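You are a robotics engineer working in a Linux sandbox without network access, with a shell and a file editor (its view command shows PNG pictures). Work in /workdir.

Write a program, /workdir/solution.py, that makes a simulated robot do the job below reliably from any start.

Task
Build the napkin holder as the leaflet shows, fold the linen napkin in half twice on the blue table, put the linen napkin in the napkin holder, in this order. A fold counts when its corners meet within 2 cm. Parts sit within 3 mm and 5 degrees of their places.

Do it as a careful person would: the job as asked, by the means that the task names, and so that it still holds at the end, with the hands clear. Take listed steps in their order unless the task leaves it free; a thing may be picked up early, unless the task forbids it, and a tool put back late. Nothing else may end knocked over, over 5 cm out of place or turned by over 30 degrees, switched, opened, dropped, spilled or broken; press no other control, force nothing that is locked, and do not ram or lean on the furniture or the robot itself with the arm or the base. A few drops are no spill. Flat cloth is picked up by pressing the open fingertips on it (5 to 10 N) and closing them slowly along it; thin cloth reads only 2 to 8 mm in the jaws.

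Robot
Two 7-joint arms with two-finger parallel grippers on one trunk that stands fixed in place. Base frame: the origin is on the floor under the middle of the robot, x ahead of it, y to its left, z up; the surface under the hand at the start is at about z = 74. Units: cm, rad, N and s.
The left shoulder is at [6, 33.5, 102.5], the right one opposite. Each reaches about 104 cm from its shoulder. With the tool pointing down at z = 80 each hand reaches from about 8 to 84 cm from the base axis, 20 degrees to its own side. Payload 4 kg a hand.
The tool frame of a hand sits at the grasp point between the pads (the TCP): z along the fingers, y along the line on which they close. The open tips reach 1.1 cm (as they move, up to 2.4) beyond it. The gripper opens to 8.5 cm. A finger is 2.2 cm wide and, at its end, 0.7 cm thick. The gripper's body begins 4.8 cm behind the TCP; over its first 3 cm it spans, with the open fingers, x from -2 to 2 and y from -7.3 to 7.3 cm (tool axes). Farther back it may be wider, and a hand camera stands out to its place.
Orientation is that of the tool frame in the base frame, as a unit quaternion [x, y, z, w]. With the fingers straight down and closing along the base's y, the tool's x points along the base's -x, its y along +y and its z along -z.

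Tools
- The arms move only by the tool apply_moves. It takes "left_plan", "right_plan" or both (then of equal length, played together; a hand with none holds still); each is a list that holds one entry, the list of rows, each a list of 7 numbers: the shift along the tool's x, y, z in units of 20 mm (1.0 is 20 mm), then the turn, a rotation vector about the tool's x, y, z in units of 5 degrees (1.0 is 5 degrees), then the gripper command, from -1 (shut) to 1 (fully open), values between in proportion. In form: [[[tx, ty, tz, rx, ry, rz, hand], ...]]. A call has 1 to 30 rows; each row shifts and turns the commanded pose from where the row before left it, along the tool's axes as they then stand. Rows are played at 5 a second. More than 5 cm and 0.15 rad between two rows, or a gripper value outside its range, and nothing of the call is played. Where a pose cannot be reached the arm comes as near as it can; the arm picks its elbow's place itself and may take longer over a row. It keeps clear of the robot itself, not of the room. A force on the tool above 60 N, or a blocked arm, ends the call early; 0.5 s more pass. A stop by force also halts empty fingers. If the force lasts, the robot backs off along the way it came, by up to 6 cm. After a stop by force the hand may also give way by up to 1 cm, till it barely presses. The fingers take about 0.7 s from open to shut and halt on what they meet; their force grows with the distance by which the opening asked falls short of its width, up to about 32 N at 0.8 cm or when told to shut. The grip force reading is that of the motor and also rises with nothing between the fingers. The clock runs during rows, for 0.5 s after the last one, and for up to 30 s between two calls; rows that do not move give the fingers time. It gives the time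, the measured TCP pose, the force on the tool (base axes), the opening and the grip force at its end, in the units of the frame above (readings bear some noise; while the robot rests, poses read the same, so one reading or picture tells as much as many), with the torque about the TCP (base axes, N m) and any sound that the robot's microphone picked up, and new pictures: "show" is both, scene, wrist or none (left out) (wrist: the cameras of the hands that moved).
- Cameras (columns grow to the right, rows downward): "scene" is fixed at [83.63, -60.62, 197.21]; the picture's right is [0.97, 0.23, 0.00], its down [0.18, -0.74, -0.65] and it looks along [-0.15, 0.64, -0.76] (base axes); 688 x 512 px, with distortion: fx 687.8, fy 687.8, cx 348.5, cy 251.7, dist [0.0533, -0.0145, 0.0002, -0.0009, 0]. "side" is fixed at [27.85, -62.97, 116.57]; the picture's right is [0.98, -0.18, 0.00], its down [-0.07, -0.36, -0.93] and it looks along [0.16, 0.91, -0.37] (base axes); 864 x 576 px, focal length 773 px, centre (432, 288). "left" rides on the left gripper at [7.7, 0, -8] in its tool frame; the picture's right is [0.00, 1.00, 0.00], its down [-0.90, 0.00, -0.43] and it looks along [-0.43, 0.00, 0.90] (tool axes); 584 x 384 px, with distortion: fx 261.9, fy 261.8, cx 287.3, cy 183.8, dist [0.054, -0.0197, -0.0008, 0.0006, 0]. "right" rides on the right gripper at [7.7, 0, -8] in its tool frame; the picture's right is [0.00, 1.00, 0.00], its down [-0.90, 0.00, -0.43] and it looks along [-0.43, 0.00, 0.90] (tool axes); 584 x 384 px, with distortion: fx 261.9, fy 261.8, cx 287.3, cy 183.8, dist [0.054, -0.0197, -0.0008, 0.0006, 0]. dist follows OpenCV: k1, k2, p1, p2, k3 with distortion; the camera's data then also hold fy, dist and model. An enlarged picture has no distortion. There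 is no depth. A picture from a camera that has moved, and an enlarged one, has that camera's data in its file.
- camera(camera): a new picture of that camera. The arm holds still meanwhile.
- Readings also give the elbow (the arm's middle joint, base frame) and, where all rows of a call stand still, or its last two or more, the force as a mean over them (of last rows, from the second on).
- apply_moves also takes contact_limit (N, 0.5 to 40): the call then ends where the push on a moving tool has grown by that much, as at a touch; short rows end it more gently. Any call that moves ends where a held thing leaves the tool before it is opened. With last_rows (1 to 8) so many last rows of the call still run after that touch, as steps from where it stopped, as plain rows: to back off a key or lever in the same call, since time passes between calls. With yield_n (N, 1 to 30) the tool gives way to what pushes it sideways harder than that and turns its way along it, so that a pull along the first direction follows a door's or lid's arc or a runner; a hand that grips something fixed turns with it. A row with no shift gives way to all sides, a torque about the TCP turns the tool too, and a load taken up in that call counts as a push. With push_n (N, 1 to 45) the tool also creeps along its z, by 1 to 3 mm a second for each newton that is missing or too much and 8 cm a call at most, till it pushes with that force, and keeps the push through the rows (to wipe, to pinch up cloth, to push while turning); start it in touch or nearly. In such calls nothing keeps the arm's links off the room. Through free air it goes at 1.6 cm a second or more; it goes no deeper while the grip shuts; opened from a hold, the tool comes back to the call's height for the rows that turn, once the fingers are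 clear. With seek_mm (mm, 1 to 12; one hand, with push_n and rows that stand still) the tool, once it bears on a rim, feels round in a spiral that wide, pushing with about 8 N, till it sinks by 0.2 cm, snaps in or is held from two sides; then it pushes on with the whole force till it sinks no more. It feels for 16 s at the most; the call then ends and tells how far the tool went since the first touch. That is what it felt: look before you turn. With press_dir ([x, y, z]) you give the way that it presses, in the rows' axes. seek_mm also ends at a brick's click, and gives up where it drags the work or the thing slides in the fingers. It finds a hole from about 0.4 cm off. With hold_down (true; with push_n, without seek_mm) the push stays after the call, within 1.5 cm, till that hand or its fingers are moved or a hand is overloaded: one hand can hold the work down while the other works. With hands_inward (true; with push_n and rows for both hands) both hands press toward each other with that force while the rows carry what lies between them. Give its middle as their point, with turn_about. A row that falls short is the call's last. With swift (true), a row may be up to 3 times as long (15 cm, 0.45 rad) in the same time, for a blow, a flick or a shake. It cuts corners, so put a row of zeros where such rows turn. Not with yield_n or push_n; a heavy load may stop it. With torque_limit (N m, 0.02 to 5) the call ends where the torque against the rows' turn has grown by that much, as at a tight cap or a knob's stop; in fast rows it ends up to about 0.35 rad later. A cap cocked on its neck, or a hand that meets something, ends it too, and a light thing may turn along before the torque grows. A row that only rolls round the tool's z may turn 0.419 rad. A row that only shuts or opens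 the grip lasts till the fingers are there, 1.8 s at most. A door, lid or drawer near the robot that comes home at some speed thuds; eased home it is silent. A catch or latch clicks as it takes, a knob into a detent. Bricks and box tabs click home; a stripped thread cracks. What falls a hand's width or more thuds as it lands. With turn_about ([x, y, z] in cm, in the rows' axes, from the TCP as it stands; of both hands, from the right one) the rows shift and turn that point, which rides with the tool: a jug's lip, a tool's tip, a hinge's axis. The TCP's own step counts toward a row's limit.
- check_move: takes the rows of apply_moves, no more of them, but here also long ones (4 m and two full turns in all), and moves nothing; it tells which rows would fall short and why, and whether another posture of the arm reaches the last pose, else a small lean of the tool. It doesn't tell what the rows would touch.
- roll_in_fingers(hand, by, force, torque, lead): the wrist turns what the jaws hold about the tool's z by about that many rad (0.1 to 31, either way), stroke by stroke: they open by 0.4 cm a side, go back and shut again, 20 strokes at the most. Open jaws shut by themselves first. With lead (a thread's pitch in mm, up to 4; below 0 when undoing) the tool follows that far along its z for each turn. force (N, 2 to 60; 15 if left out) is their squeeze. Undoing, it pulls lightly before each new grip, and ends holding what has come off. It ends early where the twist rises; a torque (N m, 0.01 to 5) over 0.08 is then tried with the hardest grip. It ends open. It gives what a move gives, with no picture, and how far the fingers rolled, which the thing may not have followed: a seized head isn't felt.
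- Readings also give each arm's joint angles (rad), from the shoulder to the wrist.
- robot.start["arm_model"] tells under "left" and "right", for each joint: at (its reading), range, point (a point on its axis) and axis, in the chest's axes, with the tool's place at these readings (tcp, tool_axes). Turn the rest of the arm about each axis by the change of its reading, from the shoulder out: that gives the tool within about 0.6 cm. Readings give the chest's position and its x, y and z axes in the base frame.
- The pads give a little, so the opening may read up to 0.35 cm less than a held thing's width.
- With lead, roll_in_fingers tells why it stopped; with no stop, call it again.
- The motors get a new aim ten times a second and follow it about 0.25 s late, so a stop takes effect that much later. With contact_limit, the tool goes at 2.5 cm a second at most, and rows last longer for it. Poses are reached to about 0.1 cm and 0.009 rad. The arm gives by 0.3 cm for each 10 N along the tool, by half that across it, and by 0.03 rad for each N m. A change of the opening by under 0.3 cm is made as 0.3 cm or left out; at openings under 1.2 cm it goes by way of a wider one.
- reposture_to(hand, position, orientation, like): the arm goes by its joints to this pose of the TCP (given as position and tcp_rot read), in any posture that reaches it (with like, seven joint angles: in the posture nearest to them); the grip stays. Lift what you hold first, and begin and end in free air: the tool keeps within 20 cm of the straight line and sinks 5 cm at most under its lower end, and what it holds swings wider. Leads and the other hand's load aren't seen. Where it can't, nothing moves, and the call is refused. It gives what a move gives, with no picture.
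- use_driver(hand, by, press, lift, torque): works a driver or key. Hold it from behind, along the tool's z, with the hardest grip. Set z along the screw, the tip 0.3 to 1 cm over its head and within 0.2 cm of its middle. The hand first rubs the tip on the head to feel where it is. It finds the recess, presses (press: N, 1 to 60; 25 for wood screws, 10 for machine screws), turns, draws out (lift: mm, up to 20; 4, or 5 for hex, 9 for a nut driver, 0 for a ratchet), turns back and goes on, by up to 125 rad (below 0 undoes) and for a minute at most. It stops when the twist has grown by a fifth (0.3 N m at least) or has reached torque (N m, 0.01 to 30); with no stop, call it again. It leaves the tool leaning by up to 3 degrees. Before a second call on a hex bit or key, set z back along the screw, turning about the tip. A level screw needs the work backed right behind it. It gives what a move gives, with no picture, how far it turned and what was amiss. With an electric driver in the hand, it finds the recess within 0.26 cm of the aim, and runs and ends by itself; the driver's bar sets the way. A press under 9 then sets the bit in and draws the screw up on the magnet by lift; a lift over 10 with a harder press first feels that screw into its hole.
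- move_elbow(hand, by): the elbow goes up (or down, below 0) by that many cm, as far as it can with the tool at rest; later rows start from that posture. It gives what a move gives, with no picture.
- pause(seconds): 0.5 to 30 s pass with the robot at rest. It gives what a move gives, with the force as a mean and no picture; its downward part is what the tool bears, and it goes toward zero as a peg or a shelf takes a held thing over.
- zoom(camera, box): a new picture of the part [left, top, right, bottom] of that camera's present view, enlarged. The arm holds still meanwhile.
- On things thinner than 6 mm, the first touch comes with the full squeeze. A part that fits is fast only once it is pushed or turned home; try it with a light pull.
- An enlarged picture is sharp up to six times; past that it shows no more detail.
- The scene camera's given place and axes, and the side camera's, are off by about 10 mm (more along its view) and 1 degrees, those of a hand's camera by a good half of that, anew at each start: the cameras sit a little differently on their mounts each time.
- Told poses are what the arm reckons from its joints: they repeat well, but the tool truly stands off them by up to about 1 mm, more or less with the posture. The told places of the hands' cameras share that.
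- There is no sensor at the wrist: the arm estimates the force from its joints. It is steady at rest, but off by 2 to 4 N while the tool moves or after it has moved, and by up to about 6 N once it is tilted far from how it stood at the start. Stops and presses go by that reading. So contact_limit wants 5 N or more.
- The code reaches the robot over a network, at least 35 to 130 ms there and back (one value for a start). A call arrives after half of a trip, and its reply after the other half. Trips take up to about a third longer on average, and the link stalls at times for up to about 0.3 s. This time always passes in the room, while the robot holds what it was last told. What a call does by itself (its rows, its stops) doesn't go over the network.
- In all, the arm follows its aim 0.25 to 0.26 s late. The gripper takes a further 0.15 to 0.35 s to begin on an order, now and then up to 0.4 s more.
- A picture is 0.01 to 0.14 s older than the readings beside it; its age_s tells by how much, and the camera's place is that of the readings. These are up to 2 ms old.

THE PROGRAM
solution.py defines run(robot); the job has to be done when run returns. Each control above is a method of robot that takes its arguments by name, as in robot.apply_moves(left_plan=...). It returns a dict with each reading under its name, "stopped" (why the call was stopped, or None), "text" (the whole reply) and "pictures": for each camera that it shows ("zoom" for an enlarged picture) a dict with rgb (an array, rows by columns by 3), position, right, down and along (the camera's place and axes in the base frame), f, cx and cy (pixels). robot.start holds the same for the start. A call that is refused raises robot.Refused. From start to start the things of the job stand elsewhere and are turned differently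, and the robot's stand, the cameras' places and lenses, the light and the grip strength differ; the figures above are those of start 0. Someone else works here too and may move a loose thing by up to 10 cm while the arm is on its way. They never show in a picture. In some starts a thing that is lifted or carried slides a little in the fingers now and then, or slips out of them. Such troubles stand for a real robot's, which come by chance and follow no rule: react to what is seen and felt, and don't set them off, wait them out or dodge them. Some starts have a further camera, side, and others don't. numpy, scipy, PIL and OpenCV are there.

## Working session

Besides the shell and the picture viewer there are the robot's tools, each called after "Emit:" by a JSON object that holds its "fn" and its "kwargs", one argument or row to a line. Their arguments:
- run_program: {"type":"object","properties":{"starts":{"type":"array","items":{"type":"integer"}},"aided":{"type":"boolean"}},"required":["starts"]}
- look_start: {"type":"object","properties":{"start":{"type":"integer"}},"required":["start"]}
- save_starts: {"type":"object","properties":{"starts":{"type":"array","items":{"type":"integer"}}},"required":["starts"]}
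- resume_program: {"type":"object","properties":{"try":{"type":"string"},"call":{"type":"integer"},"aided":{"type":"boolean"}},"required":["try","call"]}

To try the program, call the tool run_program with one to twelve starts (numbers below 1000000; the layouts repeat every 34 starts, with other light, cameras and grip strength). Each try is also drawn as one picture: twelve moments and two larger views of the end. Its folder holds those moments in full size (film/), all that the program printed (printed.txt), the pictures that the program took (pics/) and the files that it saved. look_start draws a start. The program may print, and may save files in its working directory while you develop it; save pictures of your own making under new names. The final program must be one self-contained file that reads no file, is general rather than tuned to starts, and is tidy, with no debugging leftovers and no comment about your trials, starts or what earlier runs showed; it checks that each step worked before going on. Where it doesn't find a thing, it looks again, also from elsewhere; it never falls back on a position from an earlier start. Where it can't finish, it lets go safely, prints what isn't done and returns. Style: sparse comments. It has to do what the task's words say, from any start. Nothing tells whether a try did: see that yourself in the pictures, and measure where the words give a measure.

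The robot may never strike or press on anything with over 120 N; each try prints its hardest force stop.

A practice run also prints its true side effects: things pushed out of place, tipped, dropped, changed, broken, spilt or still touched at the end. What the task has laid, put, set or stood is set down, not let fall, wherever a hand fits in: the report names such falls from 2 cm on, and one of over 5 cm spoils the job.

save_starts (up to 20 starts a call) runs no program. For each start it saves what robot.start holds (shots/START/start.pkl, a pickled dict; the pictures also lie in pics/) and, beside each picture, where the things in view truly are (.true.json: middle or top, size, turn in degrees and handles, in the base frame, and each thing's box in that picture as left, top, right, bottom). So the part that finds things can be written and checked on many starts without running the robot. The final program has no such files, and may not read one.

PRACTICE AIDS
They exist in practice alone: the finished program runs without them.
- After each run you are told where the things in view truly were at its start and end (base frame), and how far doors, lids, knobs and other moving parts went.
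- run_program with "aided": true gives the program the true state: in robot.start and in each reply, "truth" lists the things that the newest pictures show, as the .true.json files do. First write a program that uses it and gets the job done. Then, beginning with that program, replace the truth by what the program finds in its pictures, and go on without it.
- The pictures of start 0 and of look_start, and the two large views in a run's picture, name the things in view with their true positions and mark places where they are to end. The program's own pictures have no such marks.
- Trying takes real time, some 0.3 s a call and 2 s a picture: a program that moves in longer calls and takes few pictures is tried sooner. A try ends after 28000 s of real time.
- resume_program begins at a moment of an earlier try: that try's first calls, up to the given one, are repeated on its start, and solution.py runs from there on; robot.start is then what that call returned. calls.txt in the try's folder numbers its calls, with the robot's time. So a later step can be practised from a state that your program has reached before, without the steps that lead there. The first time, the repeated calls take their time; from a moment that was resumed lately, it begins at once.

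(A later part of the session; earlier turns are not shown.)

Emit:
{"fn": "run_program", "kwargs": {
  "starts": [102,109,111,114,116,129,133,104,106,113,120,126],
  "aided": true
}}

```text
start 102: the program ran to its end; ended at 828 s after 405 calls; force stops 0; side effects: none; picture: runs/061_start102/film.png
truly, at the start (base frame, cm): napkin holder middle [56.6, 6.3, 74.9], turned -6.0 degrees; corner post middle [38.2, 51.1, 76.4], turned 84.0 degrees; corner post middle [47.1, 35.6, 76.4], turned -125.0 degrees; corner post middle [53.5, 60.1, 76.4], turned 125.0 degrees; corner post middle [42.2, 47.6, 76.4], turned -111.0 degrees; side slat middle [56.8, 28.4, 75.8], turned -163.0 degrees; side slat middle [47.7, 41.4, 75.8], turned 179.0 degrees; side slat middle [65.4, 47.5, 75.8], turned -89.0 degrees; linen napkin middle [57.0, 71.2, 76.2], its own corners [[57.9, 68.5, 74.6], [64.5, 63.5, 74.9], [65.4, 71.6, 77.6], [42.3, 77.5, 74.2]], 24% lying open; blue table top [68.5, 49.0, 74.0], turned -180.0 degrees; napkin holder top [56.6, 6.3, 75.8], turned -6.0 degrees
truly, at the end (base frame, cm): napkin holder middle [56.1, 6.6, 74.9], turned -8.0 degrees; corner post middle [42.4, -3.9, 77.0], turned 82.0 degrees; corner post middle [45.6, 20.3, 77.0], turned -98.0 degrees; corner post middle [66.6, -7.1, 77.0], turned 82.0 degrees; corner post middle [69.9, 17.1, 77.0], turned -98.0 degrees; side slat middle [68.2, 5.0, 76.7], turned -98.0 degrees; side slat middle [57.8, 18.7, 76.7], turned 172.0 degrees; side slat middle [44.0, 8.2, 76.7], turned -98.0 degrees; linen napkin middle [54.9, 47.1, 74.2], its own corners [[38.7, 65.9, 74.4], [36.6, 30.9, 74.1], [68.5, 28.9, 76.7], [66.0, 62.8, 74.3]], 91% lying open; blue table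 top [68.5, 49.0, 74.0], turned -180.0 degrees; napkin holder top [56.1, 6.6, 75.8], turned -8.0 degrees; leaflet middle [82.6, 46.7, 87.3], turned -85.0 degrees
truly, parts that move: radio volume knob turns from 0 (shut) to 270 (open) degrees: 0 at the start, 0 to 0 on the way, 0 at the end
Starting over: the napkin was not carried as planned
Starting over: the napkin was not carried as planned
Starting over: the napkin was not carried as planned
Starting over: the first fold is not even
Stopped, because the napkin did not come to lie evenly folded in the holder. Not done: folding the napkin and putting it in.

start 109: the program ran to its end; ended at 1042 s after 524 calls; force stops 0; side effects: none; picture: runs/061_start109/film.png
truly, at the start (base frame, cm): napkin holder middle [54.8, 13.5, 74.9], turned 81.0 degrees; corner post middle [40.2, 40.5, 76.4], turned -43.0 degrees; corner post middle [44.0, 46.9, 76.4], turned 177.0 degrees; corner post middle [45.2, 62.5, 76.4], turned 84.0 degrees; corner post middle [40.1, 53.5, 76.4], turned -38.0 degrees; side slat middle [54.4, 43.6, 75.8], turned -96.0 degrees; side slat middle [59.9, 56.3, 75.8], turned -93.0 degrees; side slat middle [45.3, 69.3, 75.8], turned -177.0 degrees; linen napkin middle [54.7, 81.0, 76.0], its own corners [[56.5, 77.1, 74.1], [63.2, 74.0, 74.9], [61.3, 84.0, 76.3], [41.0, 84.4, 74.1]], 22% lying open; blue table top [68.5, 54.0, 74.0], turned -180.0 degrees; napkin holder top [54.8, 13.5, 75.8], turned 81.0 degrees
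truly, at the end (base frame, cm): napkin holder middle [54.3, 11.8, 74.9], turned 84.0 degrees; corner post middle [65.2, -1.6, 77.0], turned -6.0 degrees; corner post middle [67.6, 22.7, 77.0], turned 174.0 degrees; corner post middle [43.4, 25.1, 77.0], turned 84.0 degrees; corner post middle [40.9, 0.9, 77.0], turned -6.0 degrees; side slat middle [42.1, 13.0, 76.7], turned -96.0 degrees; side slat middle [53.0, -0.4, 76.7], turned -6.0 degrees; side slat middle [55.4, 23.9, 76.7], turned 174.0 degrees; linen napkin middle [54.0, 13.0, 76.2], its own corners [[64.1, 20.0, 76.1], [63.2, 18.6, 76.0], [63.5, 19.8, 76.4], [63.5, 19.1, 76.9]], 25% lying open; blue table top [68.5, 54.0, 74.0], turned -180.0 degrees; napkin holder top [54.3, 11.8, 75.8], turned 84.0 degrees; leaflet middle [86.5, 51.1, 87.3], turned -80.0 degrees
truly, parts that move: radio volume knob turns from 0 (shut) to 270 (open) degrees: 0 at the start, 0 to 0 on the way, 0 at the end
The holder is built, and the napkin lies in it, folded twice.

start 111: the program ran to its end; ended at 869 s after 407 calls; force stops 0; side effects: none; picture: runs/061_start111/film.png
truly, at the start (base frame, cm): napkin holder middle [51.3, 14.3, 74.9], turned -86.0 degrees; corner post middle [53.4, 65.8, 76.4], turned -126.0 degrees; corner post middle [61.0, 38.8, 76.4], turned -100.0 degrees; corner post middle [55.8, 39.5, 76.4], turned -35.0 degrees; corner post middle [41.5, 55.5, 76.4], turned 61.0 degrees; side slat middle [55.1, 53.9, 75.8], turned -2.0 degrees; side slat middle [59.9, 34.0, 75.8], turned 179.0 degrees; side slat middle [58.8, 46.2, 75.8], turned -16.0 degrees; linen napkin middle [53.6, 87.6, 76.1], its own corners [[55.6, 84.3, 74.1], [63.0, 84.3, 74.7], [58.3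, 90.6, 78.7], [38.9, 92.5, 74.1]], 25% lying open; blue table top [68.5, 54.0, 74.0], turned 180.0 degrees; napkin holder top [51.3, 14.3, 75.8], turned -86.0 degrees; leaflet middle [85.4, 52.2, 87.3], turned -89.0 degrees
truly, at the end (base frame, cm): napkin holder middle [51.6, 11.2, 74.9], turned -88.0 degrees; corner post middle [63.4, 23.8, 77.0], turned -88.0 degrees; corner post middle [39.8, -1.4, 77.0], turned -88.0 degrees; corner post middle [64.2, -0.6, 77.0], turned 2.0 degrees; corner post middle [39.1, 23.0, 77.0], turned 92.0 degrees; side slat middle [51.2, 23.4, 76.7], turned 2.0 degrees; side slat middle [52.0, -1.0, 76.7], turned -178.0 degrees; side slat middle [63.8, 11.6, 76.7], turned -88.0 degrees; linen napkin middle [52.9, 12.3, 76.3], its own corners [[60.2, 20.1, 76.2], [60.8, 19.2, 76.5], [59.7, 20.2, 76.6], [59.9, 19.3, 76.5]], 24% lying open; blue table top [68.5, 54.0, 74.0], turned 180.0 degrees; napkin holder top [51.6, 11.2, 75.8], turned -88.0 degrees; leaflet middle [85.4, 52.2, 87.3], turned -89.0 degrees
truly, parts that move: radio volume knob turns from 0 (shut) to 270 (open) degrees: 0 at the start, 0 to 0 on the way, 0 at the end
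Starting over: a pinch came up empty
Starting over: a pinch came up empty
The holder is built, and the napkin lies in it, folded twice.

start 114: the program ran to its end; ended at 814 s after 406 calls; force stops 0; side effects: none; picture: runs/061_start114/film.png
truly, at the start (base frame, cm): napkin holder middle [47.6, 14.2, 74.9], turned 84.0 degrees; corner post middle [58.4, 68.9, 76.4], turned -76.0 degrees; corner post middle [65.5, 52.6, 76.4], turned -76.0 degrees; corner post middle [66.9, 57.9, 76.4], turned 175.0 degrees; corner post middle [48.9, 36.3, 76.4], turned -55.0 degrees; side slat middle [39.2, 59.3, 75.8], turned -159.0 degrees; side slat middle [55.9, 47.5, 75.8], turned 81.0 degrees; side slat middle [61.6, 54.1, 75.8], turned -87.0 degrees; linen napkin middle [53.0, 80.9, 76.1], its own corners [[54.3, 78.2, 74.4], [59.9, 73.3, 74.9], [58.1, 81.4, 78.6], [42.5, 92.1, 74.3]], 24% lying open; blue table top [63.5, 54.0, 74.0], turned 180.0 degrees; napkin holder top [47.6, 14.2, 75.8], turned 84.0 degrees
truly, at the end (base frame, cm): napkin holder middle [47.2, 11.2, 74.9], turned 88.0 degrees; corner post middle [35.4, 23.8, 77.0], turned -92.0 degrees; corner post middle [59.1, -1.3, 77.0], turned -92.0 degrees; corner post middle [59.8, 23.1, 77.0], turned 178.0 degrees; corner post middle [34.6, -0.6, 77.0], turned -2.0 degrees; side slat middle [47.6, 23.4, 76.7], turned 178.0 degrees; side slat middle [35.0, 11.6, 76.7], turned 88.0 degrees; side slat middle [46.8, -1.0, 76.7], turned 178.0 degrees; linen napkin middle [51.2, 49.5, 74.2], its own corners [[61.0, 67.3, 74.5], [62.3, 32.8, 74.8], [36.1, 30.8, 75.0], [32.8, 65.5, 74.8]], 86% lying open; blue table top [63.5, 54.0, 74.0], turned 180.0 degrees; napkin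 holder top [47.2, 11.2, 75.8], turned 88.0 degrees; leaflet middle [81.8, 40.8, 87.3], turned -95.0 degrees
truly, parts that move: radio volume knob turns from 0 (shut) to 270 (open) degrees: 0 at the start, 0 to 0 on the way, 0 at the end
Starting over: the napkin was not carried as planned
Starting over: a pinch came up empty
Starting over: a pinch came up empty
Starting over: a pinch came up empty
Stopped, because the napkin did not come to lie evenly folded in the holder. Not done: folding the napkin and putting it in.

start 116: the program ran to its end; ended at 781 s after 380 calls; force stops 0; side effects: none; picture: runs/061_start116/film.png
truly, at the start (base frame, cm): napkin holder middle [50.4, 13.1, 74.9], turned 101.0 degrees; corner post middle [64.2, 54.6, 76.4], turned 90.0 degrees; corner post middle [55.7, 62.3, 76.4], turned -32.0 degrees; corner post middle [46.7, 65.7, 76.4], turned 75.0 degrees; corner post middle [38.9, 40.1, 76.4], turned 161.0 degrees; side slat middle [48.1, 52.4, 75.8], turned -91.0 degrees; side slat middle [52.4, 42.9, 75.8], turned -98.0 degrees; side slat middle [58.5, 48.5, 75.8], turned -95.0 degrees; linen napkin middle [53.8, 77.5, 75.9], its own corners [[55.7, 75.2, 74.1], [63.3, 72.1, 74.3], [58.8, 78.8, 78.6], [39.4, 83.2, 74.2]], 24% lying open; blue table top [63.5, 54.0, 74.0], turned 180.0 degrees; napkin holder top [50.4, 13.1, 75.8], turned 101.0 degrees
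truly, at the end (base frame, cm): napkin holder middle [50.6, 12.4, 74.9], turned 97.0 degrees; corner post middle [61.2, 26.0, 77.0], turned 97.0 degrees; corner post middle [40.0, -1.2, 77.0], turned 7.0 degrees; corner post middle [64.2, 1.8, 77.0], turned 97.0 degrees; corner post middle [37.0, 23.0, 77.0], turned -173.0 degrees; side slat middle [38.5, 10.9, 76.7], turned -83.0 degrees; side slat middle [52.1, 0.3, 76.7], turned -173.0 degrees; side slat middle [49.2, 24.5, 76.7], turned -173.0 degrees; linen napkin middle [50.2, 13.4, 76.1], its own corners [[58.0, 21.9, 76.4], [58.5, 21.8, 76.3], [57.7, 22.1, 76.3], [58.1, 21.9, 76.2]], 25% lying open; blue table top [63.5, 54.0, 74.0], turned 180.0 degrees; napkin holder top [50.6, 12.4, 75.8], turned 97.0 degrees
truly, parts that move: radio volume knob turns from 0 (shut) to 270 (open) degrees: 0 at the start, 0 to 0 on the way, 0 at the end
Starting over: the napkin was not carried as planned
The holder is built, and the napkin lies in it, folded twice.

start 129: the program ran to its end; ended at 834 s after 422 calls; force stops 0; side effects: none; picture: runs/061_start129/film.png
truly, at the start (base frame, cm): napkin holder middle [43.9, 13.1, 74.9], turned -117.0 degrees; corner post middle [30.8, 56.5, 76.4], turned -78.0 degrees; corner post middle [30.5, 36.5, 76.4], turned -36.0 degrees; corner post middle [33.4, 64.0, 76.4], turned 119.0 degrees; corner post middle [39.1, 60.0, 76.4], turned -13.0 degrees; side slat middle [43.2, 53.6, 75.8], turned -86.0 degrees; side slat middle [48.9, 56.4, 75.8], turned -100.0 degrees; side slat middle [57.6, 60.2, 75.8], turned -79.0 degrees; linen napkin middle [40.7, 84.2, 75.8], its own corners [[42.9, 82.4, 74.0], [49.6, 78.5, 74.6], [47.5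, 84.4, 77.3], [26.2, 91.2, 74.4]], 25% lying open; blue table top [58.5, 54.0, 74.0], turned 180.0 degrees; napkin holder top [43.9, 13.1, 75.8], turned -117.0 degrees
truly, at the end (base frame, cm): napkin holder middle [42.3, 8.0, 74.9], turned -95.0 degrees; corner post middle [53.3, -5.3, 77.0], turned -95.0 degrees; corner post middle [29.0, -3.0, 77.0], turned -5.0 degrees; corner post middle [55.6, 19.0, 77.0], turned 175.0 degrees; corner post middle [31.3, 21.3, 77.0], turned -5.0 degrees; side slat middle [43.4, 20.1, 76.7], turned -5.0 degrees; side slat middle [54.4, 6.8, 76.7], turned -95.0 degrees; side slat middle [41.1, -4.1, 76.7], turned -5.0 degrees; linen napkin middle [47.9, 46.7, 74.2], its own corners [[56.7, 64.8, 74.3], [28.9, 62.0, 74.1], [33.7, 27.5, 74.1], [57.1, 30.6, 74.2]], 85% lying open; blue table top [58.5, 54.0, 74.0], turned 180.0 degrees; napkin holder top [42.3, 8.0, 75.8], turned -95.0 degrees; leaflet middle [77.4, 44.5, 87.3], turned -87.0 degrees
truly, parts that move: radio volume knob turns from 0 (shut) to 270 (open) degrees: 0 at the start, 0 to 0 on the way, 0 at the end; radio tuning knob turns from 0 (shut) to 270 (open) degrees: 0 at the start, 0 to 0 on the way, 0 at the end
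Starting over: the napkin was not carried as planned
Starting over: the first fold is not even
Stopped, because the napkin did not come to lie evenly folded in the holder. Not done: folding the napkin and putting it in.

start 133: the program ran to its end; ended at 782 s after 375 calls; force stops 0; side effects: none; picture: runs/061_start133/film.png
truly, at the start (base frame, cm): napkin holder middle [47.4, 19.9, 74.9], turned -88.0 degrees; corner post middle [36.0, 55.2, 76.4], turned -133.0 degrees; corner post middle [34.8, 64.1, 76.4], turned -40.0 degrees; corner post middle [55.3, 43.4, 76.4], turned 180.0 degrees; corner post middle [43.2, 47.9, 76.4], turned -112.0 degrees; side slat middle [38.0, 69.6, 75.8], turned 4.0 degrees; side slat middle [30.0, 51.3, 75.8], turned 88.0 degrees; side slat middle [53.2, 57.2, 75.8], turned 52.0 degrees; linen napkin middle [44.7, 81.0, 76.0], its own corners [[46.5, 77.1, 74.1], [53.3, 74.0, 74.9], [51.3, 84.0, 76.3], [31.0, 84.4, 74.1]], 22% lying open; blue table top [58.5, 54.0, 74.0], turned 180.0 degrees; napkin holder top [47.4, 19.9, 75.8], turned -88.0 degrees; leaflet middle [76.6, 46.5, 87.3], turned -89.0 degrees
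truly, at the end (base frame, cm): napkin holder middle [47.5, 13.8, 74.9], turned -88.0 degrees; corner post middle [59.3, 26.4, 77.0], turned -179.0 degrees; corner post middle [60.0, 2.0, 77.0], turned 1.0 degrees; corner post middle [35.6, 1.3, 77.0], turned -178.0 degrees; corner post middle [35.0, 25.7, 77.0], turned -88.0 degrees; side slat middle [47.8, 1.7, 76.7], turned 2.0 degrees; side slat middle [59.7, 14.2, 76.7], turned 92.0 degrees; side slat middle [47.2, 26.0, 76.7], turned 2.0 degrees; linen napkin middle [38.2, 42.9, 74.0], its own corners [[56.0, 50.9, 74.1], [21.3, 51.9, 72.8], [22.0, 50.9, 71.5], [55.9, 51.1, 74.1]], 49% lying open; blue table top [58.5, 54.0, 74.0], turned 180.0 degrees; napkin holder top [47.5, 13.8, 75.8], turned -88.0 degrees
truly, parts that move: radio volume knob turns from 0 (shut) to 270 (open) degrees: 0 at the start, 0 to 0 on the way, 0 at the end
Starting over: the hands did not get under the napkin's end
Starting over: the hands did not get under the napkin's end
Stopped, because the napkin did not come to lie evenly folded in the holder. Not done: folding the napkin and putting it in.

start 104: the program ran to its end; ended at 896 s after 442 calls; force stops 0; side effects: none; picture: runs/061_start104/film.png
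truly, at the start (base frame, cm): napkin holder middle [53.8, 10.1, 74.9], turned 178.0 degrees; corner post middle [72.1, 55.8, 76.4], turned 128.0 degrees; corner post middle [43.8, 40.6, 76.4], turned -82.0 degrees; corner post middle [40.4, 30.3, 76.4], turned 71.0 degrees; corner post middle [53.3, 60.1, 76.4], turned -120.0 degrees; side slat middle [50.2, 40.6, 75.8], turned -100.0 degrees; side slat middle [58.1, 49.5, 75.8], turned 87.0 degrees; side slat middle [65.7, 37.3, 75.8], turned 94.0 degrees; linen napkin middle [48.2, 72.2, 76.1], its own corners [[50.4, 69.0, 74.3], [57.1, 68.1, 74.4], [52.6, 74.0, 79.1], [34.0, 78.1, 74.3]], 24% lying open; blue table top [68.5, 44.0, 74.0], turned 180.0 degrees; napkin holder top [53.8, 10.1, 75.8], turned 178.0 degrees
truly, at the end (base frame, cm): napkin holder middle [53.3, 4.5, 74.9], turned 180.0 degrees; corner post middle [65.4, -7.8, 77.0], turned 90.0 degrees; corner post middle [65.6, 16.6, 77.0], turned -90.0 degrees; corner post middle [41.2, 16.8, 77.0], turned 90.0 degrees; corner post middle [41.0, -7.6, 77.0], turned -90.0 degrees; side slat middle [53.2, -7.7, 76.7], turned 180.0 degrees; side slat middle [41.1, 4.6, 76.7], turned 89.0 degrees; side slat middle [65.5, 4.4, 76.7], turned 90.0 degrees; linen napkin middle [53.8, 5.6, 76.1], its own corners [[62.5, 13.8, 76.7], [62.5, 13.6, 76.3], [62.3, 13.4, 76.1], [62.4, 13.5, 76.0]], 25% lying open; blue table top [68.5, 44.0, 74.0], turned 180.0 degrees; napkin holder top [53.3, 4.5, 75.8], turned 180.0 degrees; leaflet middle [85.4, 32.6, 87.3], turned -91.0 degrees
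truly, parts that move: radio volume knob turns from 0 (shut) to 270 (open) degrees: 0 at the start, 0 to 0 on the way, 0 at the end
Starting over: the napkin was not carried as planned
Starting over: a pinch came up empty
The holder is built, and the napkin lies in it, folded twice.

start 106: the program ran to its end; ended at 692 s after 342 calls; force stops 1, the hardest at 60 N; side effects: none; picture: runs/061_start106/film.png
truly, at the start (base frame, cm): napkin holder middle [55.4, 9.1, 74.9], turned -14.0 degrees; corner post middle [51.7, 32.1, 76.4], turned -56.0 degrees; corner post middle [57.3, 29.2, 76.4], turned 165.0 degrees; corner post middle [47.1, 63.3, 76.4], turned -107.0 degrees; corner post middle [53.1, 50.6, 76.4], turned -171.0 degrees; side slat middle [38.0, 39.7, 75.8], turned -94.0 degrees; side slat middle [62.8, 43.7, 75.8], turned -99.0 degrees; side slat middle [69.1, 48.2, 75.8], turned -94.0 degrees; linen napkin middle [54.1, 79.6, 76.0], its own corners [[55.6, 76.8, 74.3], [61.8, 72.4, 74.5], [50.7, 73.5, 74.1], [42.0, 89.4, 74.2]], 25% lying open; blue table top [68.5, 49.0, 74.0], turned 180.0 degrees; napkin holder top [55.4, 9.1, 75.8], turned -14.0 degrees
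truly, at the end (base frame, cm): napkin holder middle [54.1, 6.5, 74.9], turned -4.0 degrees; corner post middle [67.1, 17.8, 77.0], turned -4.0 degrees; corner post middle [41.0, -4.8, 77.0], turned 176.0 degrees; corner post middle [42.8, 19.5, 77.0], turned -94.0 degrees; corner post middle [65.4, -6.6, 77.0], turned 176.0 degrees; side slat middle [41.9, 7.3, 76.7], turned -94.0 degrees; side slat middle [66.2, 5.6, 76.7], turned -94.0 degrees; side slat middle [54.9, 18.6, 76.7], turned -4.0 degrees; linen napkin middle [55.0, 8.3, 76.3], its own corners [[60.8, 15.0, 79.0], [63.6, 14.9, 76.1], [63.6, 15.0, 76.4], [63.1, 14.1, 77.4]], 25% lying open; blue table top [68.5, 49.0, 74.0], turned 180.0 degrees; napkin holder top [54.1, 6.5, 75.8], turned -4.0 degrees
truly, parts that move: radio volume knob turns from 0 (shut) to 270 (open) degrees: 0 at the start, 0 to 0 on the way, 0 at the end
The holder is built, and the napkin lies in it, folded twice.

start 113: the program ran to its end; ended at 784 s after 424 calls; force stops 0; side effects: none; picture: runs/061_start113/film.png
truly, at the start (base frame, cm): napkin holder middle [54.1, 8.8, 74.9], turned -109.0 degrees; corner post middle [64.4, 29.9, 76.4], turned -43.0 degrees; corner post middle [52.3, 29.5, 76.4], turned -153.0 degrees; corner post middle [71.2, 39.2, 76.4], turned 159.0 degrees; corner post middle [51.0, 42.6, 76.4], turned 15.0 degrees; side slat middle [44.8, 44.3, 75.8], turned -104.0 degrees; side slat middle [61.4, 46.7, 75.8], turned 77.0 degrees; side slat middle [58.0, 62.2, 75.8], turned -2.0 degrees; linen napkin middle [54.7, 76.0, 76.0], its own corners [[56.5, 72.1, 74.1], [63.3, 69.0, 74.9], [61.3, 79.0, 76.3], [41.0, 79.4, 74.1]], 22% lying open; blue table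 top [68.5, 49.0, 74.0], turned 180.0 degrees; napkin holder top [54.1, 8.8, 75.8], turned -109.0 degrees
truly, at the end (base frame, cm): napkin holder middle [53.0, 5.0, 74.9], turned -94.0 degrees; corner post middle [40.0, -6.3, 77.0], turned -4.0 degrees; corner post middle [66.0, 16.4, 77.0], turned 176.0 degrees; corner post middle [64.3, -8.0, 77.0], turned 176.0 degrees; corner post middle [41.7, 18.0, 77.0], turned -4.0 degrees; side slat middle [65.2, 4.2, 76.7], turned -94.0 degrees; side slat middle [53.8, 17.2, 76.7], turned 176.0 degrees; side slat middle [52.2, -7.1, 76.7], turned -4.0 degrees; linen napkin middle [39.3, 33.7, 74.2], its own corners [[31.5, 42.1, 73.5], [31.6, 42.6, 73.2], [32.5, 42.9, 72.8], [31.9, 42.5, 73.7]], 25% lying open; blue table top [68.5, 49.0, 74.0], turned 180.0 degrees; napkin holder top [53.0, 5.0, 75.8], turned -94.0 degrees
truly, parts that move: radio volume knob turns from 0 (shut) to 270 (open) degrees: 0 at the start, 0 to 0 on the way, 0 at the end; radio tuning knob turns from 0 (shut) to 270 (open) degrees: 0 at the start, 0 to 0 on the way, 0 at the end
Starting over: the hands did not get under the napkin's end
Starting over: the hands did not get under the napkin's end
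Stopped, because the napkin did not come to lie evenly folded in the holder. Not done: folding the napkin and putting it in.

start 120: the program ran to its end; ended at 833 s after 426 calls; force stops 0; side effects: none; picture: runs/061_start120/film.png
truly, at the start (base frame, cm): napkin holder middle [53.0, 15.3, 74.9], turned -92.0 degrees; corner post middle [42.3, 44.7, 76.4], turned 61.0 degrees; corner post middle [37.9, 44.9, 76.4], turned -21.0 degrees; corner post middle [47.3, 66.9, 76.4], turned -150.0 degrees; corner post middle [45.6, 62.5, 76.4], turned 42.0 degrees; side slat middle [48.6, 47.9, 75.8], turned 92.0 degrees; side slat middle [57.8, 42.0, 75.8], turned 86.0 degrees; side slat middle [65.5, 47.6, 75.8], turned 87.0 degrees; linen napkin middle [53.3, 77.5, 76.1], its own corners [[55.1, 74.6, 74.6], [62.3, 72.7, 74.2], [61.0, 77.3, 77.8], [39.6, 84.4, 74.3]], 22% lying open; blue table top [68.5, 49.0, 74.0], turned 180.0 degrees; napkin holder top [53.0, 15.3, 75.8], turned -92.0 degrees
truly, at the end (base frame, cm): napkin holder middle [53.1, 4.9, 74.9], turned -90.0 degrees; corner post middle [40.9, 17.1, 77.0], turned 90.0 degrees; corner post middle [40.9, -7.3, 77.0], turned 0.0 degrees; corner post middle [65.3, -7.2, 77.0], turned -90.0 degrees; corner post middle [65.2, 17.2, 77.0], turned 0.0 degrees; side slat middle [53.1, -7.2, 76.7], turned -180.0 degrees; side slat middle [53.0, 17.1, 76.7], turned 0.0 degrees; side slat middle [65.3, 5.0, 76.7], turned 90.0 degrees; linen napkin middle [61.9, 41.0, 74.5], its own corners [[67.8, 63.6, 75.2], [53.1, 32.4, 74.2], [68.2, 21.3, 74.6], [42.6, 43.4, 74.2]], 53% lying open; blue table top [68.5, 49.0, 74.0], turned 180.0 degrees; napkin holder top [53.1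, 4.9, 75.8], turned -90.0 degrees; leaflet middle [87.7, 30.3, 87.3], turned -84.0 degrees
Starting over: the napkin's end could not be taken
Stopped, because the napkin did not come to lie evenly folded in the holder. Not done: folding the napkin and putting it in.

start 126: the program ran to its end; ended at 805 s after 428 calls; force stops 0; side effects: none; picture: runs/061_start126/film.png
truly, at the start (base frame, cm): napkin holder middle [57.5, 13.8, 74.9], turned -97.0 degrees; corner post middle [40.0, 39.2, 76.4], turned -173.0 degrees; corner post middle [46.7, 62.6, 76.4], turned -84.0 degrees; corner post middle [48.0, 45.9, 76.4], turned -159.0 degrees; corner post middle [64.0, 38.3, 76.4], turned 135.0 degrees; side slat middle [52.5, 43.3, 75.8], turned -85.0 degrees; side slat middle [57.1, 49.3, 75.8], turned 89.0 degrees; side slat middle [70.7, 49.1, 75.8], turned -101.0 degrees; linen napkin middle [53.4, 73.4, 76.2], its own corners [[54.8, 72.5, 74.1], [59.4, 64.7, 74.6], [59.5, 71.4, 78.5], [42.8, 84.0, 74.1]], 22% lying open; blue table top [68.5, 49.0, 74.0], turned -180.0 degrees; napkin holder top [57.5, 13.8, 75.8], turned -97.0 degrees
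truly, at the end (base frame, cm): napkin holder middle [57.2, 7.0, 74.9], turned -91.0 degrees; corner post middle [45.3, 19.4, 77.0], turned 179.0 degrees; corner post middle [44.8, -5.0, 77.0], turned -91.0 degrees; corner post middle [69.6, 19.0, 77.0], turned 179.0 degrees; corner post middle [69.2, -5.4, 77.0], turned 179.0 degrees; side slat middle [57.0, -5.2, 76.7], turned -1.0 degrees; side slat middle [57.4, 19.2, 76.7], turned 179.0 degrees; side slat middle [69.4, 6.8, 76.7], turned -91.0 degrees; linen napkin middle [61.6, 42.4, 74.3], its own corners [[55.1, 20.6, 74.1], [60.9, 30.7, 74.9], [67.3, 64.4, 74.1], [41.3, 52.7, 74.1]], 69% lying open; blue table top [68.5, 49.0, 74.0], turned -180.0 degrees; napkin holder top [57.2, 7.0, 75.8], turned -91.0 degrees; leaflet middle [86.0, 51.0, 87.3], turned -93.0 degrees
Starting over: the napkin was not carried as planned
Starting over: the first fold is not even
Stopped, because the napkin did not come to lie evenly folded in the holder. Not done: folding the napkin and putting it in.
```

```bash
cd /workdir; python3 sumry.py 061 s | sed -E 's/(lane [0-9.]{4})[0-9]* [0-9.]*( lane [0-9. ]*)*/\1 /'; for s in 102 109 111 114 116 129 133 104 106 113 120 126; do echo == $s; grep -E 'took|stowed|corner|seen.*F[12] |STOP' runs/061_start$s/log.txt | grep -v -E 'combed|hung|sank|left the tool' | sed -E 's/ +/ /g; s/ tips.*K / /; s/ M \[[^]]*\]//; s/ hidden [0-9]+//; s/ c[0-9]+ / /' | cut -c1-170 | tail -16; done
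```

```text
102 lane 24.4 v29:0.24 S v35:0.42 v37:0.38 S v42:0.52 v44:0.71 D !not carri/0.21/0.0 v47:0.70 D !not carri/0.21/0.0 v50:0.71 D v52:0.82 S !not carri/0.0/3.99 v55:0.80 D v57:0.87 D v59:0.90 D v61:0.91 v64:0.53 !the first/8.47/2.13 v67:0.52 S v72:0.50
104 lane 21.4 v34:0.23 S v39:0.30 !not carri/0.0/0.15 v42:0.34 S v47:0.43 !a pinch c/0.0/0.19 v50:0.47 S v60:0.63 v62:0.44 S v69:0.65 v71:0.70 D v73:0.92 v76:0.52 v77:0.45 v81:0.26 v83:0.25 v84:0.19
106 lane 24.1 v39:0.25 S v49:0.58 v51:0.66 D v53:0.91 v56:0.51 v57:0.44 v61:0.26 v63:0.25 v64:0.19 v66:0.19 v67:0.17
109 lane 30.5 Tr4 Tr4 Tr4 Tr4 Tr4 Tr4 Tr4 Tr4 v78:0.22 S v84:0.57 v86:0.62 D v88:0.98 v91:0.52 v92:0.45 v94:0.46 v98:0.25 v100:0.23 v101:0.17 v103:0.18 v105:0.17
111 lane 29.9 Tr4 v30:0.24 S !a pinch c/0.0/8.51 v33:0.26 S v38:0.30 v40:0.31 S v45:0.45 v47:0.81 D !a pinch c/0.21/0.0 v50:0.80 D v52:0.83 D v54:0.88 D v56:0.89 v59:0.52 v60:0.45 v64:0.26 v66:0.26 v67:0.20 v69:0.20 v70:0.19
113 lane 22.8 v40:0.23 S v54:0.56 v56:0.62 D v58:0.89 v61:0.51 v62:0.45 !the hands/7.52/6.55 v65:0.44 S v72:0.41 v74:0.82 D v76:0.90 v79:0.52 v80:0.44 v84:0.25 v86:0.26 v87:0.20 !the hands/7.52/6.51
114 lane 28.5 v30:0.24 S v36:0.31 !not carri/0.15/0.04 v39:0.14 S !a pinch c/0.0/8.51 v42:0.14 S v48:0.33 v50:0.44 S !a pinch c/0.0/4.07 v53:0.43 S v58:0.42 v60:0.68 D v62:0.75 D !a pinch c/0.18/0.0 v65:0.73 D v67:0.71 S v73:0.49
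116 lane 30.8 v30:0.24 S v36:0.39 v38:0.37 S !not carri/0.04/3.96 v41:0.37 S v46:0.63 v48:0.74 D v50:0.90 D v52:0.90 v55:0.50 v56:0.43 v60:0.25 v62:0.25 v63:0.19 v65:0.19 v66:0.17
120 lane 21.9 Tr4 Tr4 Tr4 Tr4 Tr4 v31:0.22 S v36:0.50 v38:0.88 v41:0.51 v42:0.44 v46:0.26 v48:0.25 v49:0.20 v51:0.19 v52:0.17 v53:0.20 v55:0.18 v56:0.17 !the napki/8.48/6.48 v59:0.17 S v66:0.45 v68:0.48 D v70:0.47 S v77:0.56
126 lane 26.5 Tr4 Tr4 Tr4 Tr4 Tr4 Tr4 Tr4 Tr4 Tr4 Tr4 Tr4 v32:0.23 S v38:0.51 !not carri/0.0/0.16 v41:0.17 S v47:0.23 v49:0.36 S v57:0.78 v59:0.82 D v61:0.88 D v63:0.92 D v65:0.92 v68:0.52 !the first/8.53/2.08 v71:0.51 S v77:0.46
129 lane 26.0 v30:0.24 S v36:0.46 v38:0.44 S v45:0.44 v47:0.51 S v53:0.46 v55:0.38 S !not carri/0.0/4.0 v58:0.37 S v65:0.42 v67:0.88 v70:0.51 !the first/8.53/1.83 v73:0.50 S v78:0.55
133 lane 31.0 Tr4 Tr4 Tr4 Tr4 Tr4 Tr4 Tr4 v32:0.22 S v38:0.55 v40:0.62 D v42:0.88 D v44:0.91 Tr v47:0.50 v48:0.45 !the hands/7.52/6.52 v51:0.44 S v57:0.43 v59:0.86 D v61:0.90 Tr v64:0.51 v65:0.45 v67:0.45 !the hands/7.52/6.55
== 102
[727s v64] seen area 0.528 a -0.00 size 36.81 18.70 F1 near [0.7 0.9 0. ] far [1.2 0.1 0.1] z [74.1 74.1 74.1 74.2]
== 109
[852s v96] took w 0.19 0.19 [[64.1,49.6,76.0],[65.6,49.0,75.7],[65.7,50.7,74.1],[66.4,50.9,74.1]] top 77.3
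[859s v97] took w 0.19 3.19 [[64.1,49.7,76.1],[65.6,49.0,75.8],[65.3,50.5,74.1],[66.0,50.8,74.1]] top 76.4
[870s v98] seen area 0.246 a 0.18 size 17.68 18.43 F2 max 2.1 x [-0.6 0.6 -0.3 0.4] y [-0.4 -0.6 0.3 0.6] z [75.6 75. 74.1 74.1] top 76.3
[892s v100] seen area 0.232 a -0.14 size 18.71 16.84 F2 max 1.7 x [ 0.2 0.2 -0.1 -0.4] y [-0.9 0.7 -0.3 0.4] z [75.2 74.5 74.1 74.2] top 76.8
[906s v101] seen area 0.175 a 0.00 size 14.10 16.60 F2 max 2.0 x [ 0.1 0.1 0.2 -0.3] y [-0.8 0.7 -0.4 0.3] z [74.7 73.8 72.7 73.3] top 76.9
[906s v101] corner [30.08 48.3 ] [48.2 48.56] 15.6 4.21
[926s v102] took w 0.31 0.0 [[31.9,47.2,75.8],[32.2,48.2,76.2],[31.6,48.1,76.0],[31.6,48.6,76.3]] top 77.2
[951s v103] seen area 0.178 a -0.05 size 13.87 17.60 F2 max 1.8 x [ 0.1 -0.1 0.4 -0.3] y [-0.8 0.4 -0.1 0.6] z [74.6 74.8 73.1 73.7] top 76.3
[951s v103] corner [30.28 49.82] [48.37 48.61] 16.66 4.02
[970s v104] took w 0.29 0.0 [[32.4,48.7,75.8],[32.7,49.9,76.3],[32.2,49.7,76.1],[32.2,50.1,76.3]] top 77.2
[994s v105] seen area 0.175 a -0.14 size 13.98 17.79 F2 max 1.8 x [ 0. -0.2 0.3 -0.1] y [-1. 0.5 0. 0.5] z [74.2 74.5 72.9 73.3] top 76.3
[994s v105] corner [30.49 51.61] [48.44 48.86] 17.59 3.8
[1014s v106] took w 0.29 0.29 [[31.8,49.2,75.3],[31.9,50.7,75.9],[31.8,50.1,75.5],[31.8,50.7,75.8]] top 77.3
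[1018s v107] took w 0.29 0.29 [[39.6,49.2,99.2],[39.5,50.7,99.8],[39.5,50.0,99.8],[39.5,50.6,99.8]] top 99.8
[1027s v108] took w 0.31 0.31 [[62.7,17.5,77.5],[62.6,18.2,79.0],[62.9,17.6,78.4],[62.6,18.1,78.9]] top 79.5
[1041s v109] stowed area 0.251 size 18.80 18.09 off [-0.68 0.9 ] out 10.6 F2 max 1.7 x [-0.4 0.5 -0.1 -0.1] y [-0.8 0.6 -0.3 0.4] z [76. 76.1 76.9 76.4] top 78.0
== 111
[698s v61] took w 0.21 0.21 [[31.8,49.9,76.0],[30.9,49.4,75.7],[65.8,49.9,74.1],[66.6,49.7,74.1]] top 76.3
[707s v62] took w 0.21 0.21 [[64.9,49.7,76.3],[66.4,49.3,76.2],[65.8,50.4,74.1],[66.6,50.3,74.1]] top 77.3
[715s v63] took w 0.21 3.19 [[64.9,49.7,76.3],[66.4,49.3,76.2],[65.3,49.1,74.1],[66.1,48.9,74.1]] top 76.3
[725s v64] seen area 0.261 a 0.03 size 18.29 19.05 F2 max 1.5 x [-0.4 0.5 -0.5 0.4] y [ 0.8 0.1 -0.4 -0.6] z [74.1 74.1 74.1 74.1] top 75.7
[748s v66] seen area 0.263 a -0.00 size 19.00 18.45 F2 max 1.6 x [-0.8 -0.2 0.4 0.6] y [-0.4 0.4 -0.4 0.4] z [74.1 74.1 74.1 74.1] top 75.6
[763s v67] seen area 0.205 a 0.00 size 14.65 18.20 F2 max 1.6 x [-0.8 -0.1 0.4 0.6] y [-0.3 0.4 -0.4 0.4] z [73.4 73.4 73.4 73.4] top 75.4
[763s v67] corner [30.81 48.75] [49.21 48.75] 17.7 3.6
[782s v68] took w 0.25 0.21 [[32.3,49.7,76.4],[33.1,50.3,76.8],[33.1,49.2,76.2],[33.7,50.1,76.5]] top 77.0
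[807s v69] seen area 0.201 a -0.08 size 15.08 18.29 F2 max 1.4 x [-0.7 -0.1 0.2 0.6] y [-0.2 0.4 -0.5 0.3] z [73.4 73.6 73.7 73.8] top 75.4
[807s v69] corner [31.23 50.28] [49.56 48.53] 17.83 3.18
[821s v70] seen area 0.188 a -0.00 size 13.50 18.30 F2 max 1.4 x [-0.4 -0.2 0.3 0.2] y [-0.3 0.3 -0.4 0.4] z [71.3 71.9 71.7 72.3] top 75.2
[821s v70] corner [29.62 49.64] [48.01 49.5 ] 17.84 4.8
[840s v71] took w 0.32 0.32 [[30.0,49.0,75.8],[30.5,49.5,76.1],[31.1,48.6,75.6],[31.3,49.4,75.9]] top 76.4
[843s v72] took w 0.32 0.32 [[38.6,48.1,100.7],[38.7,48.9,100.5],[38.5,48.1,99.7],[38.6,49.1,99.6]] top 100.7
[852s v73] took w 0.36 0.36 [[59.7,17.6,79.5],[59.2,18.3,80.0],[59.1,17.8,78.9],[58.4,18.4,79.6]] top 80.0
[867s v74] stowed area 0.227 size 17.26 18.19 off [0.41 0.94] out 10.2 F2 max 1.5 x [ 0.6 0. -0.3 -0.5] y [-0.5 0.4 -0.4 0.5] z [76.5 76.2 76.5 76.6] top 78.1
== 114
== 116
[614s v57] took w 0.24 0.2 [[26.2,49.8,76.0],[26.3,49.8,75.9],[61.2,50.4,74.1],[60.9,50.9,74.4]] top 76.1
[623s v58] took w 0.24 0.2 [[60.3,50.0,76.3],[60.8,49.9,76.3],[61.2,50.6,74.1],[60.8,51.1,74.5]] top 77.0
[630s v59] took w 0.24 3.2 [[60.3,50.0,76.3],[60.8,49.9,76.3],[61.2,50.6,74.1],[60.8,51.1,74.5]] top 76.3
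[640s v60] seen area 0.249 a 0.09 size 17.81 18.40 F2 max 0.8 x [-0.1 0. 0.1 -0.2] y [-0.2 -0.3 0. 0.5] z [74.4 74.5 74.1 74.3] top 75.5
[663s v62] seen area 0.251 a -0.02 size 18.46 18.10 F2 max 0.8 x [ 0.2 0.3 0.1 -0.5] y [-0.1 0. 0.2 -0.1] z [74.4 74.5 74.1 74.3] top 75.5
[678s v63] seen area 0.191 a 0.00 size 13.85 17.85 F2 max 0.9 x [ 0.1 0.2 0.2 -0.5] y [-0. -0. 0.2 -0.1] z [73.7 73.9 73.1 73.4] top 75.3
[678s v63] corner [25.63 49.65] [43.5 49.8] 17.25 3.82
[697s v64] took w 0.24 0.0 [[29.3,52.4,76.7],[29.1,52.1,76.8],[28.2,52.4,75.4],[28.3,52.1,76.7]] top 77.1
[722s v65] seen area 0.187 a -0.15 size 14.98 17.94 F2 max 0.7 x [ 0.4 0.1 -0.1 -0.4] y [ 0.1 0. -0.2 0. ] z [74.2 74.2 73.9 74. ] top 75.2
[722s v65] corner [26.8 52.79] [44.46 49.88] 17.55 2.66
[736s v66] seen area 0.168 a 0.00 size 12.30 18.00 F2 max 1.5 x [-0.4 -0.5 0.6 0.2] y [ 0.2 -0. -0. -0. ] z [72.2 72.1 71.1 71. ] top 75.2
[736s v66] corner [24.02 51.6 ] [41.88 51.57] 17.4 5.44
[754s v67] took w 0.32 0.36 [[26.3,51.6,76.3],[26.0,51.6,76.3],[26.1,51.1,76.0],[25.8,51.2,76.1]] top 76.7
[758s v68] took w 0.32 0.36 [[33.1,51.4,99.3],[33.2,51.2,99.6],[33.0,50.7,99.5],[33.1,50.7,99.7]] top 99.8
[766s v69] took w 0.32 0.4 [[56.2,20.0,80.4],[56.4,20.0,80.4],[56.7,19.5,80.0],[56.9,19.5,80.1]] top 80.4
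[780s v70] stowed area 0.257 size 18.46 18.40 off [-0.7 0.58] out 10.3 F2 max 0.9 x [-0.4 0.4 -0.1 0. ] y [ 0.2 -0.1 -0. -0. ] z [76.3 76.3 76.4 76.2] top 78.1
== 129
[731s v70] seen area 0.505 a -0.01 size 36.74 18.44 F1 near [-1. -1.5 0.4] far [-0.9 0.2 0.2] z [74.6 74.2 74.2 74.4]
== 133
[479s v47] seen area 0.503 a -0.02 size 36.11 18.16 F1 near [0.1 0.1 0. ] far [-1.3 -0.3 2.7] z [74.1 74.1 74.1 76.8]
[494s v48] seen area 0.445 a -0.02 size 32.00 18.04 F1 near [0.1 0.1 0.2] far [-1.5 -0.2 2.7] z [72.6 72.4 74.1 76.8]
[494s v48] corner [21.12 51.14] [56.61 50.32] 17.41 3.37
[697s v64] seen area 0.512 a -0.00 size 36.48 18.22 F1 near [0.5 0.9 0. ] far [ 0.1 -0.1 0. ] z [74.1 74.1 74.1 74.1]
[712s v65] seen area 0.451 a 0.00 size 31.86 18.15 F1 near [-0.4 0.9 1.4] far [ 0.1 -0.2 0. ] z [73.4 72. 74.1 74.1]
[712s v65] corner [20.73 51.04] [56.23 50.83] 17.85 3.76
[731s v66] took w 0.2 0.0 [[22.0,51.2,76.1],[21.5,50.1,75.6],[56.3,51.1,74.1],[56.4,50.9,74.1]] top 76.1
[757s v67] seen area 0.451 a -0.00 size 31.75 18.45 F1 near [0. 0.9 0.7] far [ 0.2 -0.2 0. ] z [73.1 72.4 74.1 74.1]
[757s v67] corner [20.74 51.41] [56.23 50.8 ] 18.0 3.76
== 104
[756s v76] seen area 0.519 a -0.01 size 36.46 18.62 F1 near [0.1 0.4 0.1] far [0.1 0.2 0.3] z [75.1 75. 74.1 74.4]
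[771s v77] seen area 0.450 a -0.00 size 31.70 18.45 F1 near [-0.1 0.6 0.4] far [0. 0.2 0.3] z [72.2 71.8 74.1 74.4]
[771s v77] corner [30.38 41.54] [65.88 41.39] 17.66 4.0
[790s v78] took w 0.19 0.19 [[31.6,40.9,75.8],[31.4,40.8,75.7],[66.1,41.2,74.1],[66.1,41.4,74.4]] top 76.2
[798s v79] took w 0.19 0.19 [[64.7,40.7,76.0],[65.6,40.5,76.0],[65.8,41.5,74.1],[65.8,41.7,74.4]] top 77.6
[804s v80] took w 0.19 3.19 [[64.7,40.8,76.1],[65.5,40.6,76.0],[65.8,41.5,74.1],[65.8,41.7,74.3]] top 76.1
[815s v81] seen area 0.256 a 0.05 size 18.23 18.66 F2 max 0.8 x [-0.3 -0. 0.2 0.2] y [ 0. -0.5 0.1 0.3] z [74.6 74.6 74.1 74.5] top 75.4
[837s v83] seen area 0.249 a -0.06 size 18.60 17.97 F2 max 0.9 x [-0.1 0.5 -0.1 -0.3] y [-0.4 -0. 0.1 0.2] z [74.5 74.5 74.1 74.5] top 75.4
[851s v84] seen area 0.194 a 0.00 size 14.10 18.00 F2 max 1.1 x [-0.1 0.4 0.1 -0.4] y [-0.3 -0. 0.2 0.2] z [74. 74.1 73.1 73.9] top 75.2
[851s v84] corner [30.69 40.5 ] [48.69 40.81] 17.1 3.7
[869s v85] took w 0.28 0.37 [[32.5,40.6,76.3],[32.9,40.9,76.4],[32.2,40.8,76.3],[32.2,41.0,76.4]] top 76.4
[873s v86] took w 0.28 0.37 [[39.7,40.9,99.8],[39.8,41.2,99.6],[39.6,40.8,100.5],[39.6,41.1,100.3]] top 100.9
[881s v87] took w 0.28 0.37 [[60.4,12.2,79.8],[60.1,12.5,79.9],[61.0,11.8,80.2],[60.6,12.1,80.1]] top 80.2
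[895s v88] stowed area 0.248 size 18.29 18.19 off [0.35 0.85] out 10.1 F2 max 0.8 x [-0.1 -0. 0.1 0.1] y [-0.2 -0.1 0.2 0. ] z [76.1 76. 76.7 76.3] top 77.1
== 106
[540s v59] took w 0.24 0.2 [[64.8,43.9,76.2],[65.4,43.4,76.0],[65.9,44.4,74.1],[65.7,44.6,74.3]] top 77.5
[546s v60] took w 0.24 3.23 [[64.8,43.9,76.2],[65.4,43.5,75.9],[65.9,44.4,74.1],[65.7,44.6,74.3]] top 76.2
[556s v61] seen area 0.255 a 0.08 size 18.10 18.70 F2 max 0.7 x [-0.4 -0.2 0.3 0.1] y [ 0. -0.3 0. 0.2] z [74.3 74.4 74.1 74.3] top 75.4
[578s v63] seen area 0.254 a -0.04 size 18.37 18.15 F2 max 0.6 x [-0. 0.2 -0. -0.1] y [-0.3 -0.2 0.3 0.2] z [74.3 74.3 74.1 74.2] top 75.3
[593s v64] seen area 0.191 a 0.00 size 13.77 18.01 F2 max 1.7 x [-0.3 -0.2 0.5 0. ] y [-0.2 -0.2 0.3 0.1] z [73.4 73.6 72.1 72.5] top 75.3
[593s v64] corner [30.52 43.32] [48.29 43.54] 17.4 3.88
[612s v65] took w 0.28 0.0 [[33.8,46.0,77.4],[33.8,45.8,77.4],[33.1,46.0,76.8],[33.3,46.0,77.0]] top 77.4
[637s v66] seen area 0.190 a -0.11 size 14.70 18.16 F2 max 0.5 x [ 0.1 0.1 -0.1 -0. ] y [ 0.1 0. -0.2 0. ] z [74. 74.1 73.7 73.8] top 75.3
[637s v66] corner [31.55 46.45] [49.2 44.26] 17.62 2.85
[650s v67] seen area 0.171 a 0.00 size 12.45 18.00 F2 max 1.4 x [-0.4 -0.4 0.7 0.2] y [ 0.1 -0.1 -0.1 0. ] z [71.7 71.8 70.9 71.1] top 75.3
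[650s v67] corner [29.27 45.45] [47.03 45.6 ] 17.25 5.14
 STOP stopped in row 5 (left hand): the force on the tool passed its limit at 60 N (the readings are from after the stop); the commanded pose is now the measured one
[667s v68] took w 0.32 0.64 [[30.5,45.1,76.0],[30.4,45.0,76.0],[32.7,44.6,75.7],[31.2,44.2,75.5]] top 76.6
[670s v69] took w 0.32 0.36 [[38.4,44.3,100.1],[38.4,44.3,100.0],[38.2,44.8,98.0],[38.2,43.7,99.1]] top 100.5
[679s v70] took w 0.32 0.36 [[62.1,12.4,79.6],[61.9,12.5,79.5],[60.3,13.1,78.8],[61.6,12.2,78.6]] top 79.6
[691s v71] stowed area 0.244 size 18.41 18.15 off [0.69 1.42] out 11.1 F2 max 4.0 x [ 0.8 0.8 -2. 0.3] y [ 0.2 0.2 0.2 -0.7] z [76.4 76.1 79. 77.4] top 79.0
== 113
 TRUE corner post [71.2, 39.2, 76.4] 159.0 0
[451s v61] seen area 0.511 a 0.02 size 36.49 18.50 F1 near [1.3 0.2 0.1] far [0.7 0.1 0. ] z [74.2 74.1 74.1 74.1]
[465s v62] seen area 0.446 a 0.03 size 32.27 18.33 F1 near [0. 0.1 1.9] far [0.8 0.1 0. ] z [73.4 71.5 74.1 74.1]
[465s v62] corner [30.62 42.16] [66.11 42.97] 17.37 3.87
[666s v79] seen area 0.515 a 0.00 size 36.39 18.60 F1 near [-0.2 0.2 0.1] far [-0.4 0.4 0.2] z [74.2 74.1 74.1 74.3]
[681s v80] seen area 0.444 a -0.02 size 32.27 18.37 F1 near [-0.1 0.1 0.2] far [-0.4 0.5 0.2] z [73. 72.8 74.1 74.3]
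[681s v80] corner [30.67 43. ] [66.17 42.56] 17.37 3.83
[700s v81] took w 0.21 0.21 [[32.1,42.8,75.9],[31.9,42.7,75.8],[66.6,42.3,74.1],[66.2,42.8,74.3]] top 76.4
[708s v82] took w 0.21 0.21 [[64.6,42.3,76.3],[65.5,42.0,76.2],[66.6,42.5,74.1],[66.1,42.9,74.3]] top 77.7
[714s v83] took w 0.21 3.23 [[64.7,42.3,76.3],[65.6,42.1,76.2],[66.6,42.6,74.1],[66.1,42.9,74.3]] top 76.6
[724s v84] seen area 0.249 a 0.05 size 18.01 18.69 F2 max 1.5 x [-0.5 -0. 0.5 0. ] y [ 0. -0.3 -0.1 0.3] z [75.1 75.1 74.1 74.4] top 76.6
[746s v86] seen area 0.256 a -0.02 size 18.75 18.17 F2 max 1.4 x [-0.1 0.2 0.2 -0.3] y [-0.5 -0. 0.5 0.1] z [75.1 75.1 74.1 74.3] top 76.6
[760s v87] seen area 0.201 a 0.00 size 14.40 18.10 F2 max 1.8 x [-0.3 0. 0.5 -0.2] y [-0.5 -0.1 0.5 0.1] z [74.4 74.5 73.1 73.6] top 76.4
[760s v87] corner [30.69 41.85] [48.85 41.72] 17.55 3.8
== 120
[460s v46] seen area 0.255 a 0.07 size 18.11 18.80 F2 max 1.1 x [-0.5 -0.3 0.5 0.3] y [ 0.2 -0. -0.3 0.2] z [74.3 74.6 74.1 74.3] top 75.4
[482s v48] seen area 0.253 a -0.04 size 18.61 18.26 F2 max 1.1 x [-0.2 -0. 0.4 -0.1] y [-0.5 -0.2 0.5 0.2] z [74.3 74.6 74.1 74.3] top 75.5
[496s v49] seen area 0.200 a 0.00 size 14.21 18.15 F2 max 1.8 x [-0.3 -0.2 0.8 -0.2] y [-0.4 -0.3 0.4 0.3] z [73.8 74.3 73. 73.7] top 75.5
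[496s v49] corner [30.68 41.25] [48.69 41.25] 17.55 3.66
[514s v50] took w 0.2 0.0 [[33.4,42.4,76.7],[33.6,42.3,77.0],[33.5,43.1,76.2],[33.4,42.9,76.9]] top 77.0
[540s v51] seen area 0.191 a -0.16 size 14.98 18.35 F2 max 0.9 x [-0.2 -0.1 0.3 -0.1] y [-0.3 -0.3 0.3 0.4] z [74.1 74.5 73.9 74.1] top 75.3
[540s v51] corner [31.55 43.6 ] [49.33 40.5 ] 17.91 2.79
[553s v52] seen area 0.172 a -0.01 size 12.30 18.33 F2 max 2.0 x [-0.5 -0.7 1. 0.1] y [-0.3 -0.3 0.4 0.3] z [71.6 72. 71.3 71.2] top 75.4
[553s v52] corner [28.78 42.38] [46.79 42.28] 17.55 5.56
[566s v53] seen area 0.199 a 0.00 size 14.10 18.30 F2 max 1.4 x [-0.1 -0.1 0.4 -0.1] y [-0.3 -0.3 0.3 0.4] z [73.6 74. 72.9 73.7] top 75.5
[566s v53] corner [30.58 42.3 ] [48.59 42.3 ] 17.7 3.76
[585s v54] took w 0.24 0.16 [[33.0,43.1,76.6],[33.2,43.1,76.6],[33.3,43.7,76.5],[33.1,43.7,76.7]] top 76.7
[609s v55] seen area 0.180 a -0.18 size 14.35 18.31 F2 max 1.4 x [-0.2 -0.2 0.6 -0.1] y [-0.2 -0.3 0.2 0.4] z [73.5 73.9 73. 73.5] top 75.4
[609s v55] corner [30.95 44.48] [48.67 41.14] 17.99 3.39
[623s v56] seen area 0.175 a -0.02 size 12.58 18.31 F2 max 1.8 x [-0.4 -0.6 0.9 0.1] y [-0.2 -0.3 0.3 0.3] z [71.7 72. 71.3 71.4] top 75.3
[623s v56] corner [29. 43.31] [47.01 43.03] 17.7 5.34
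== 126
[700s v68] seen area 0.518 a -0.00 size 36.74 18.58 F1 near [0.7 0.5 0. ] far [ 0.6 -0.2 0.7] z [74.4 74.4 74.3 75. ]
```

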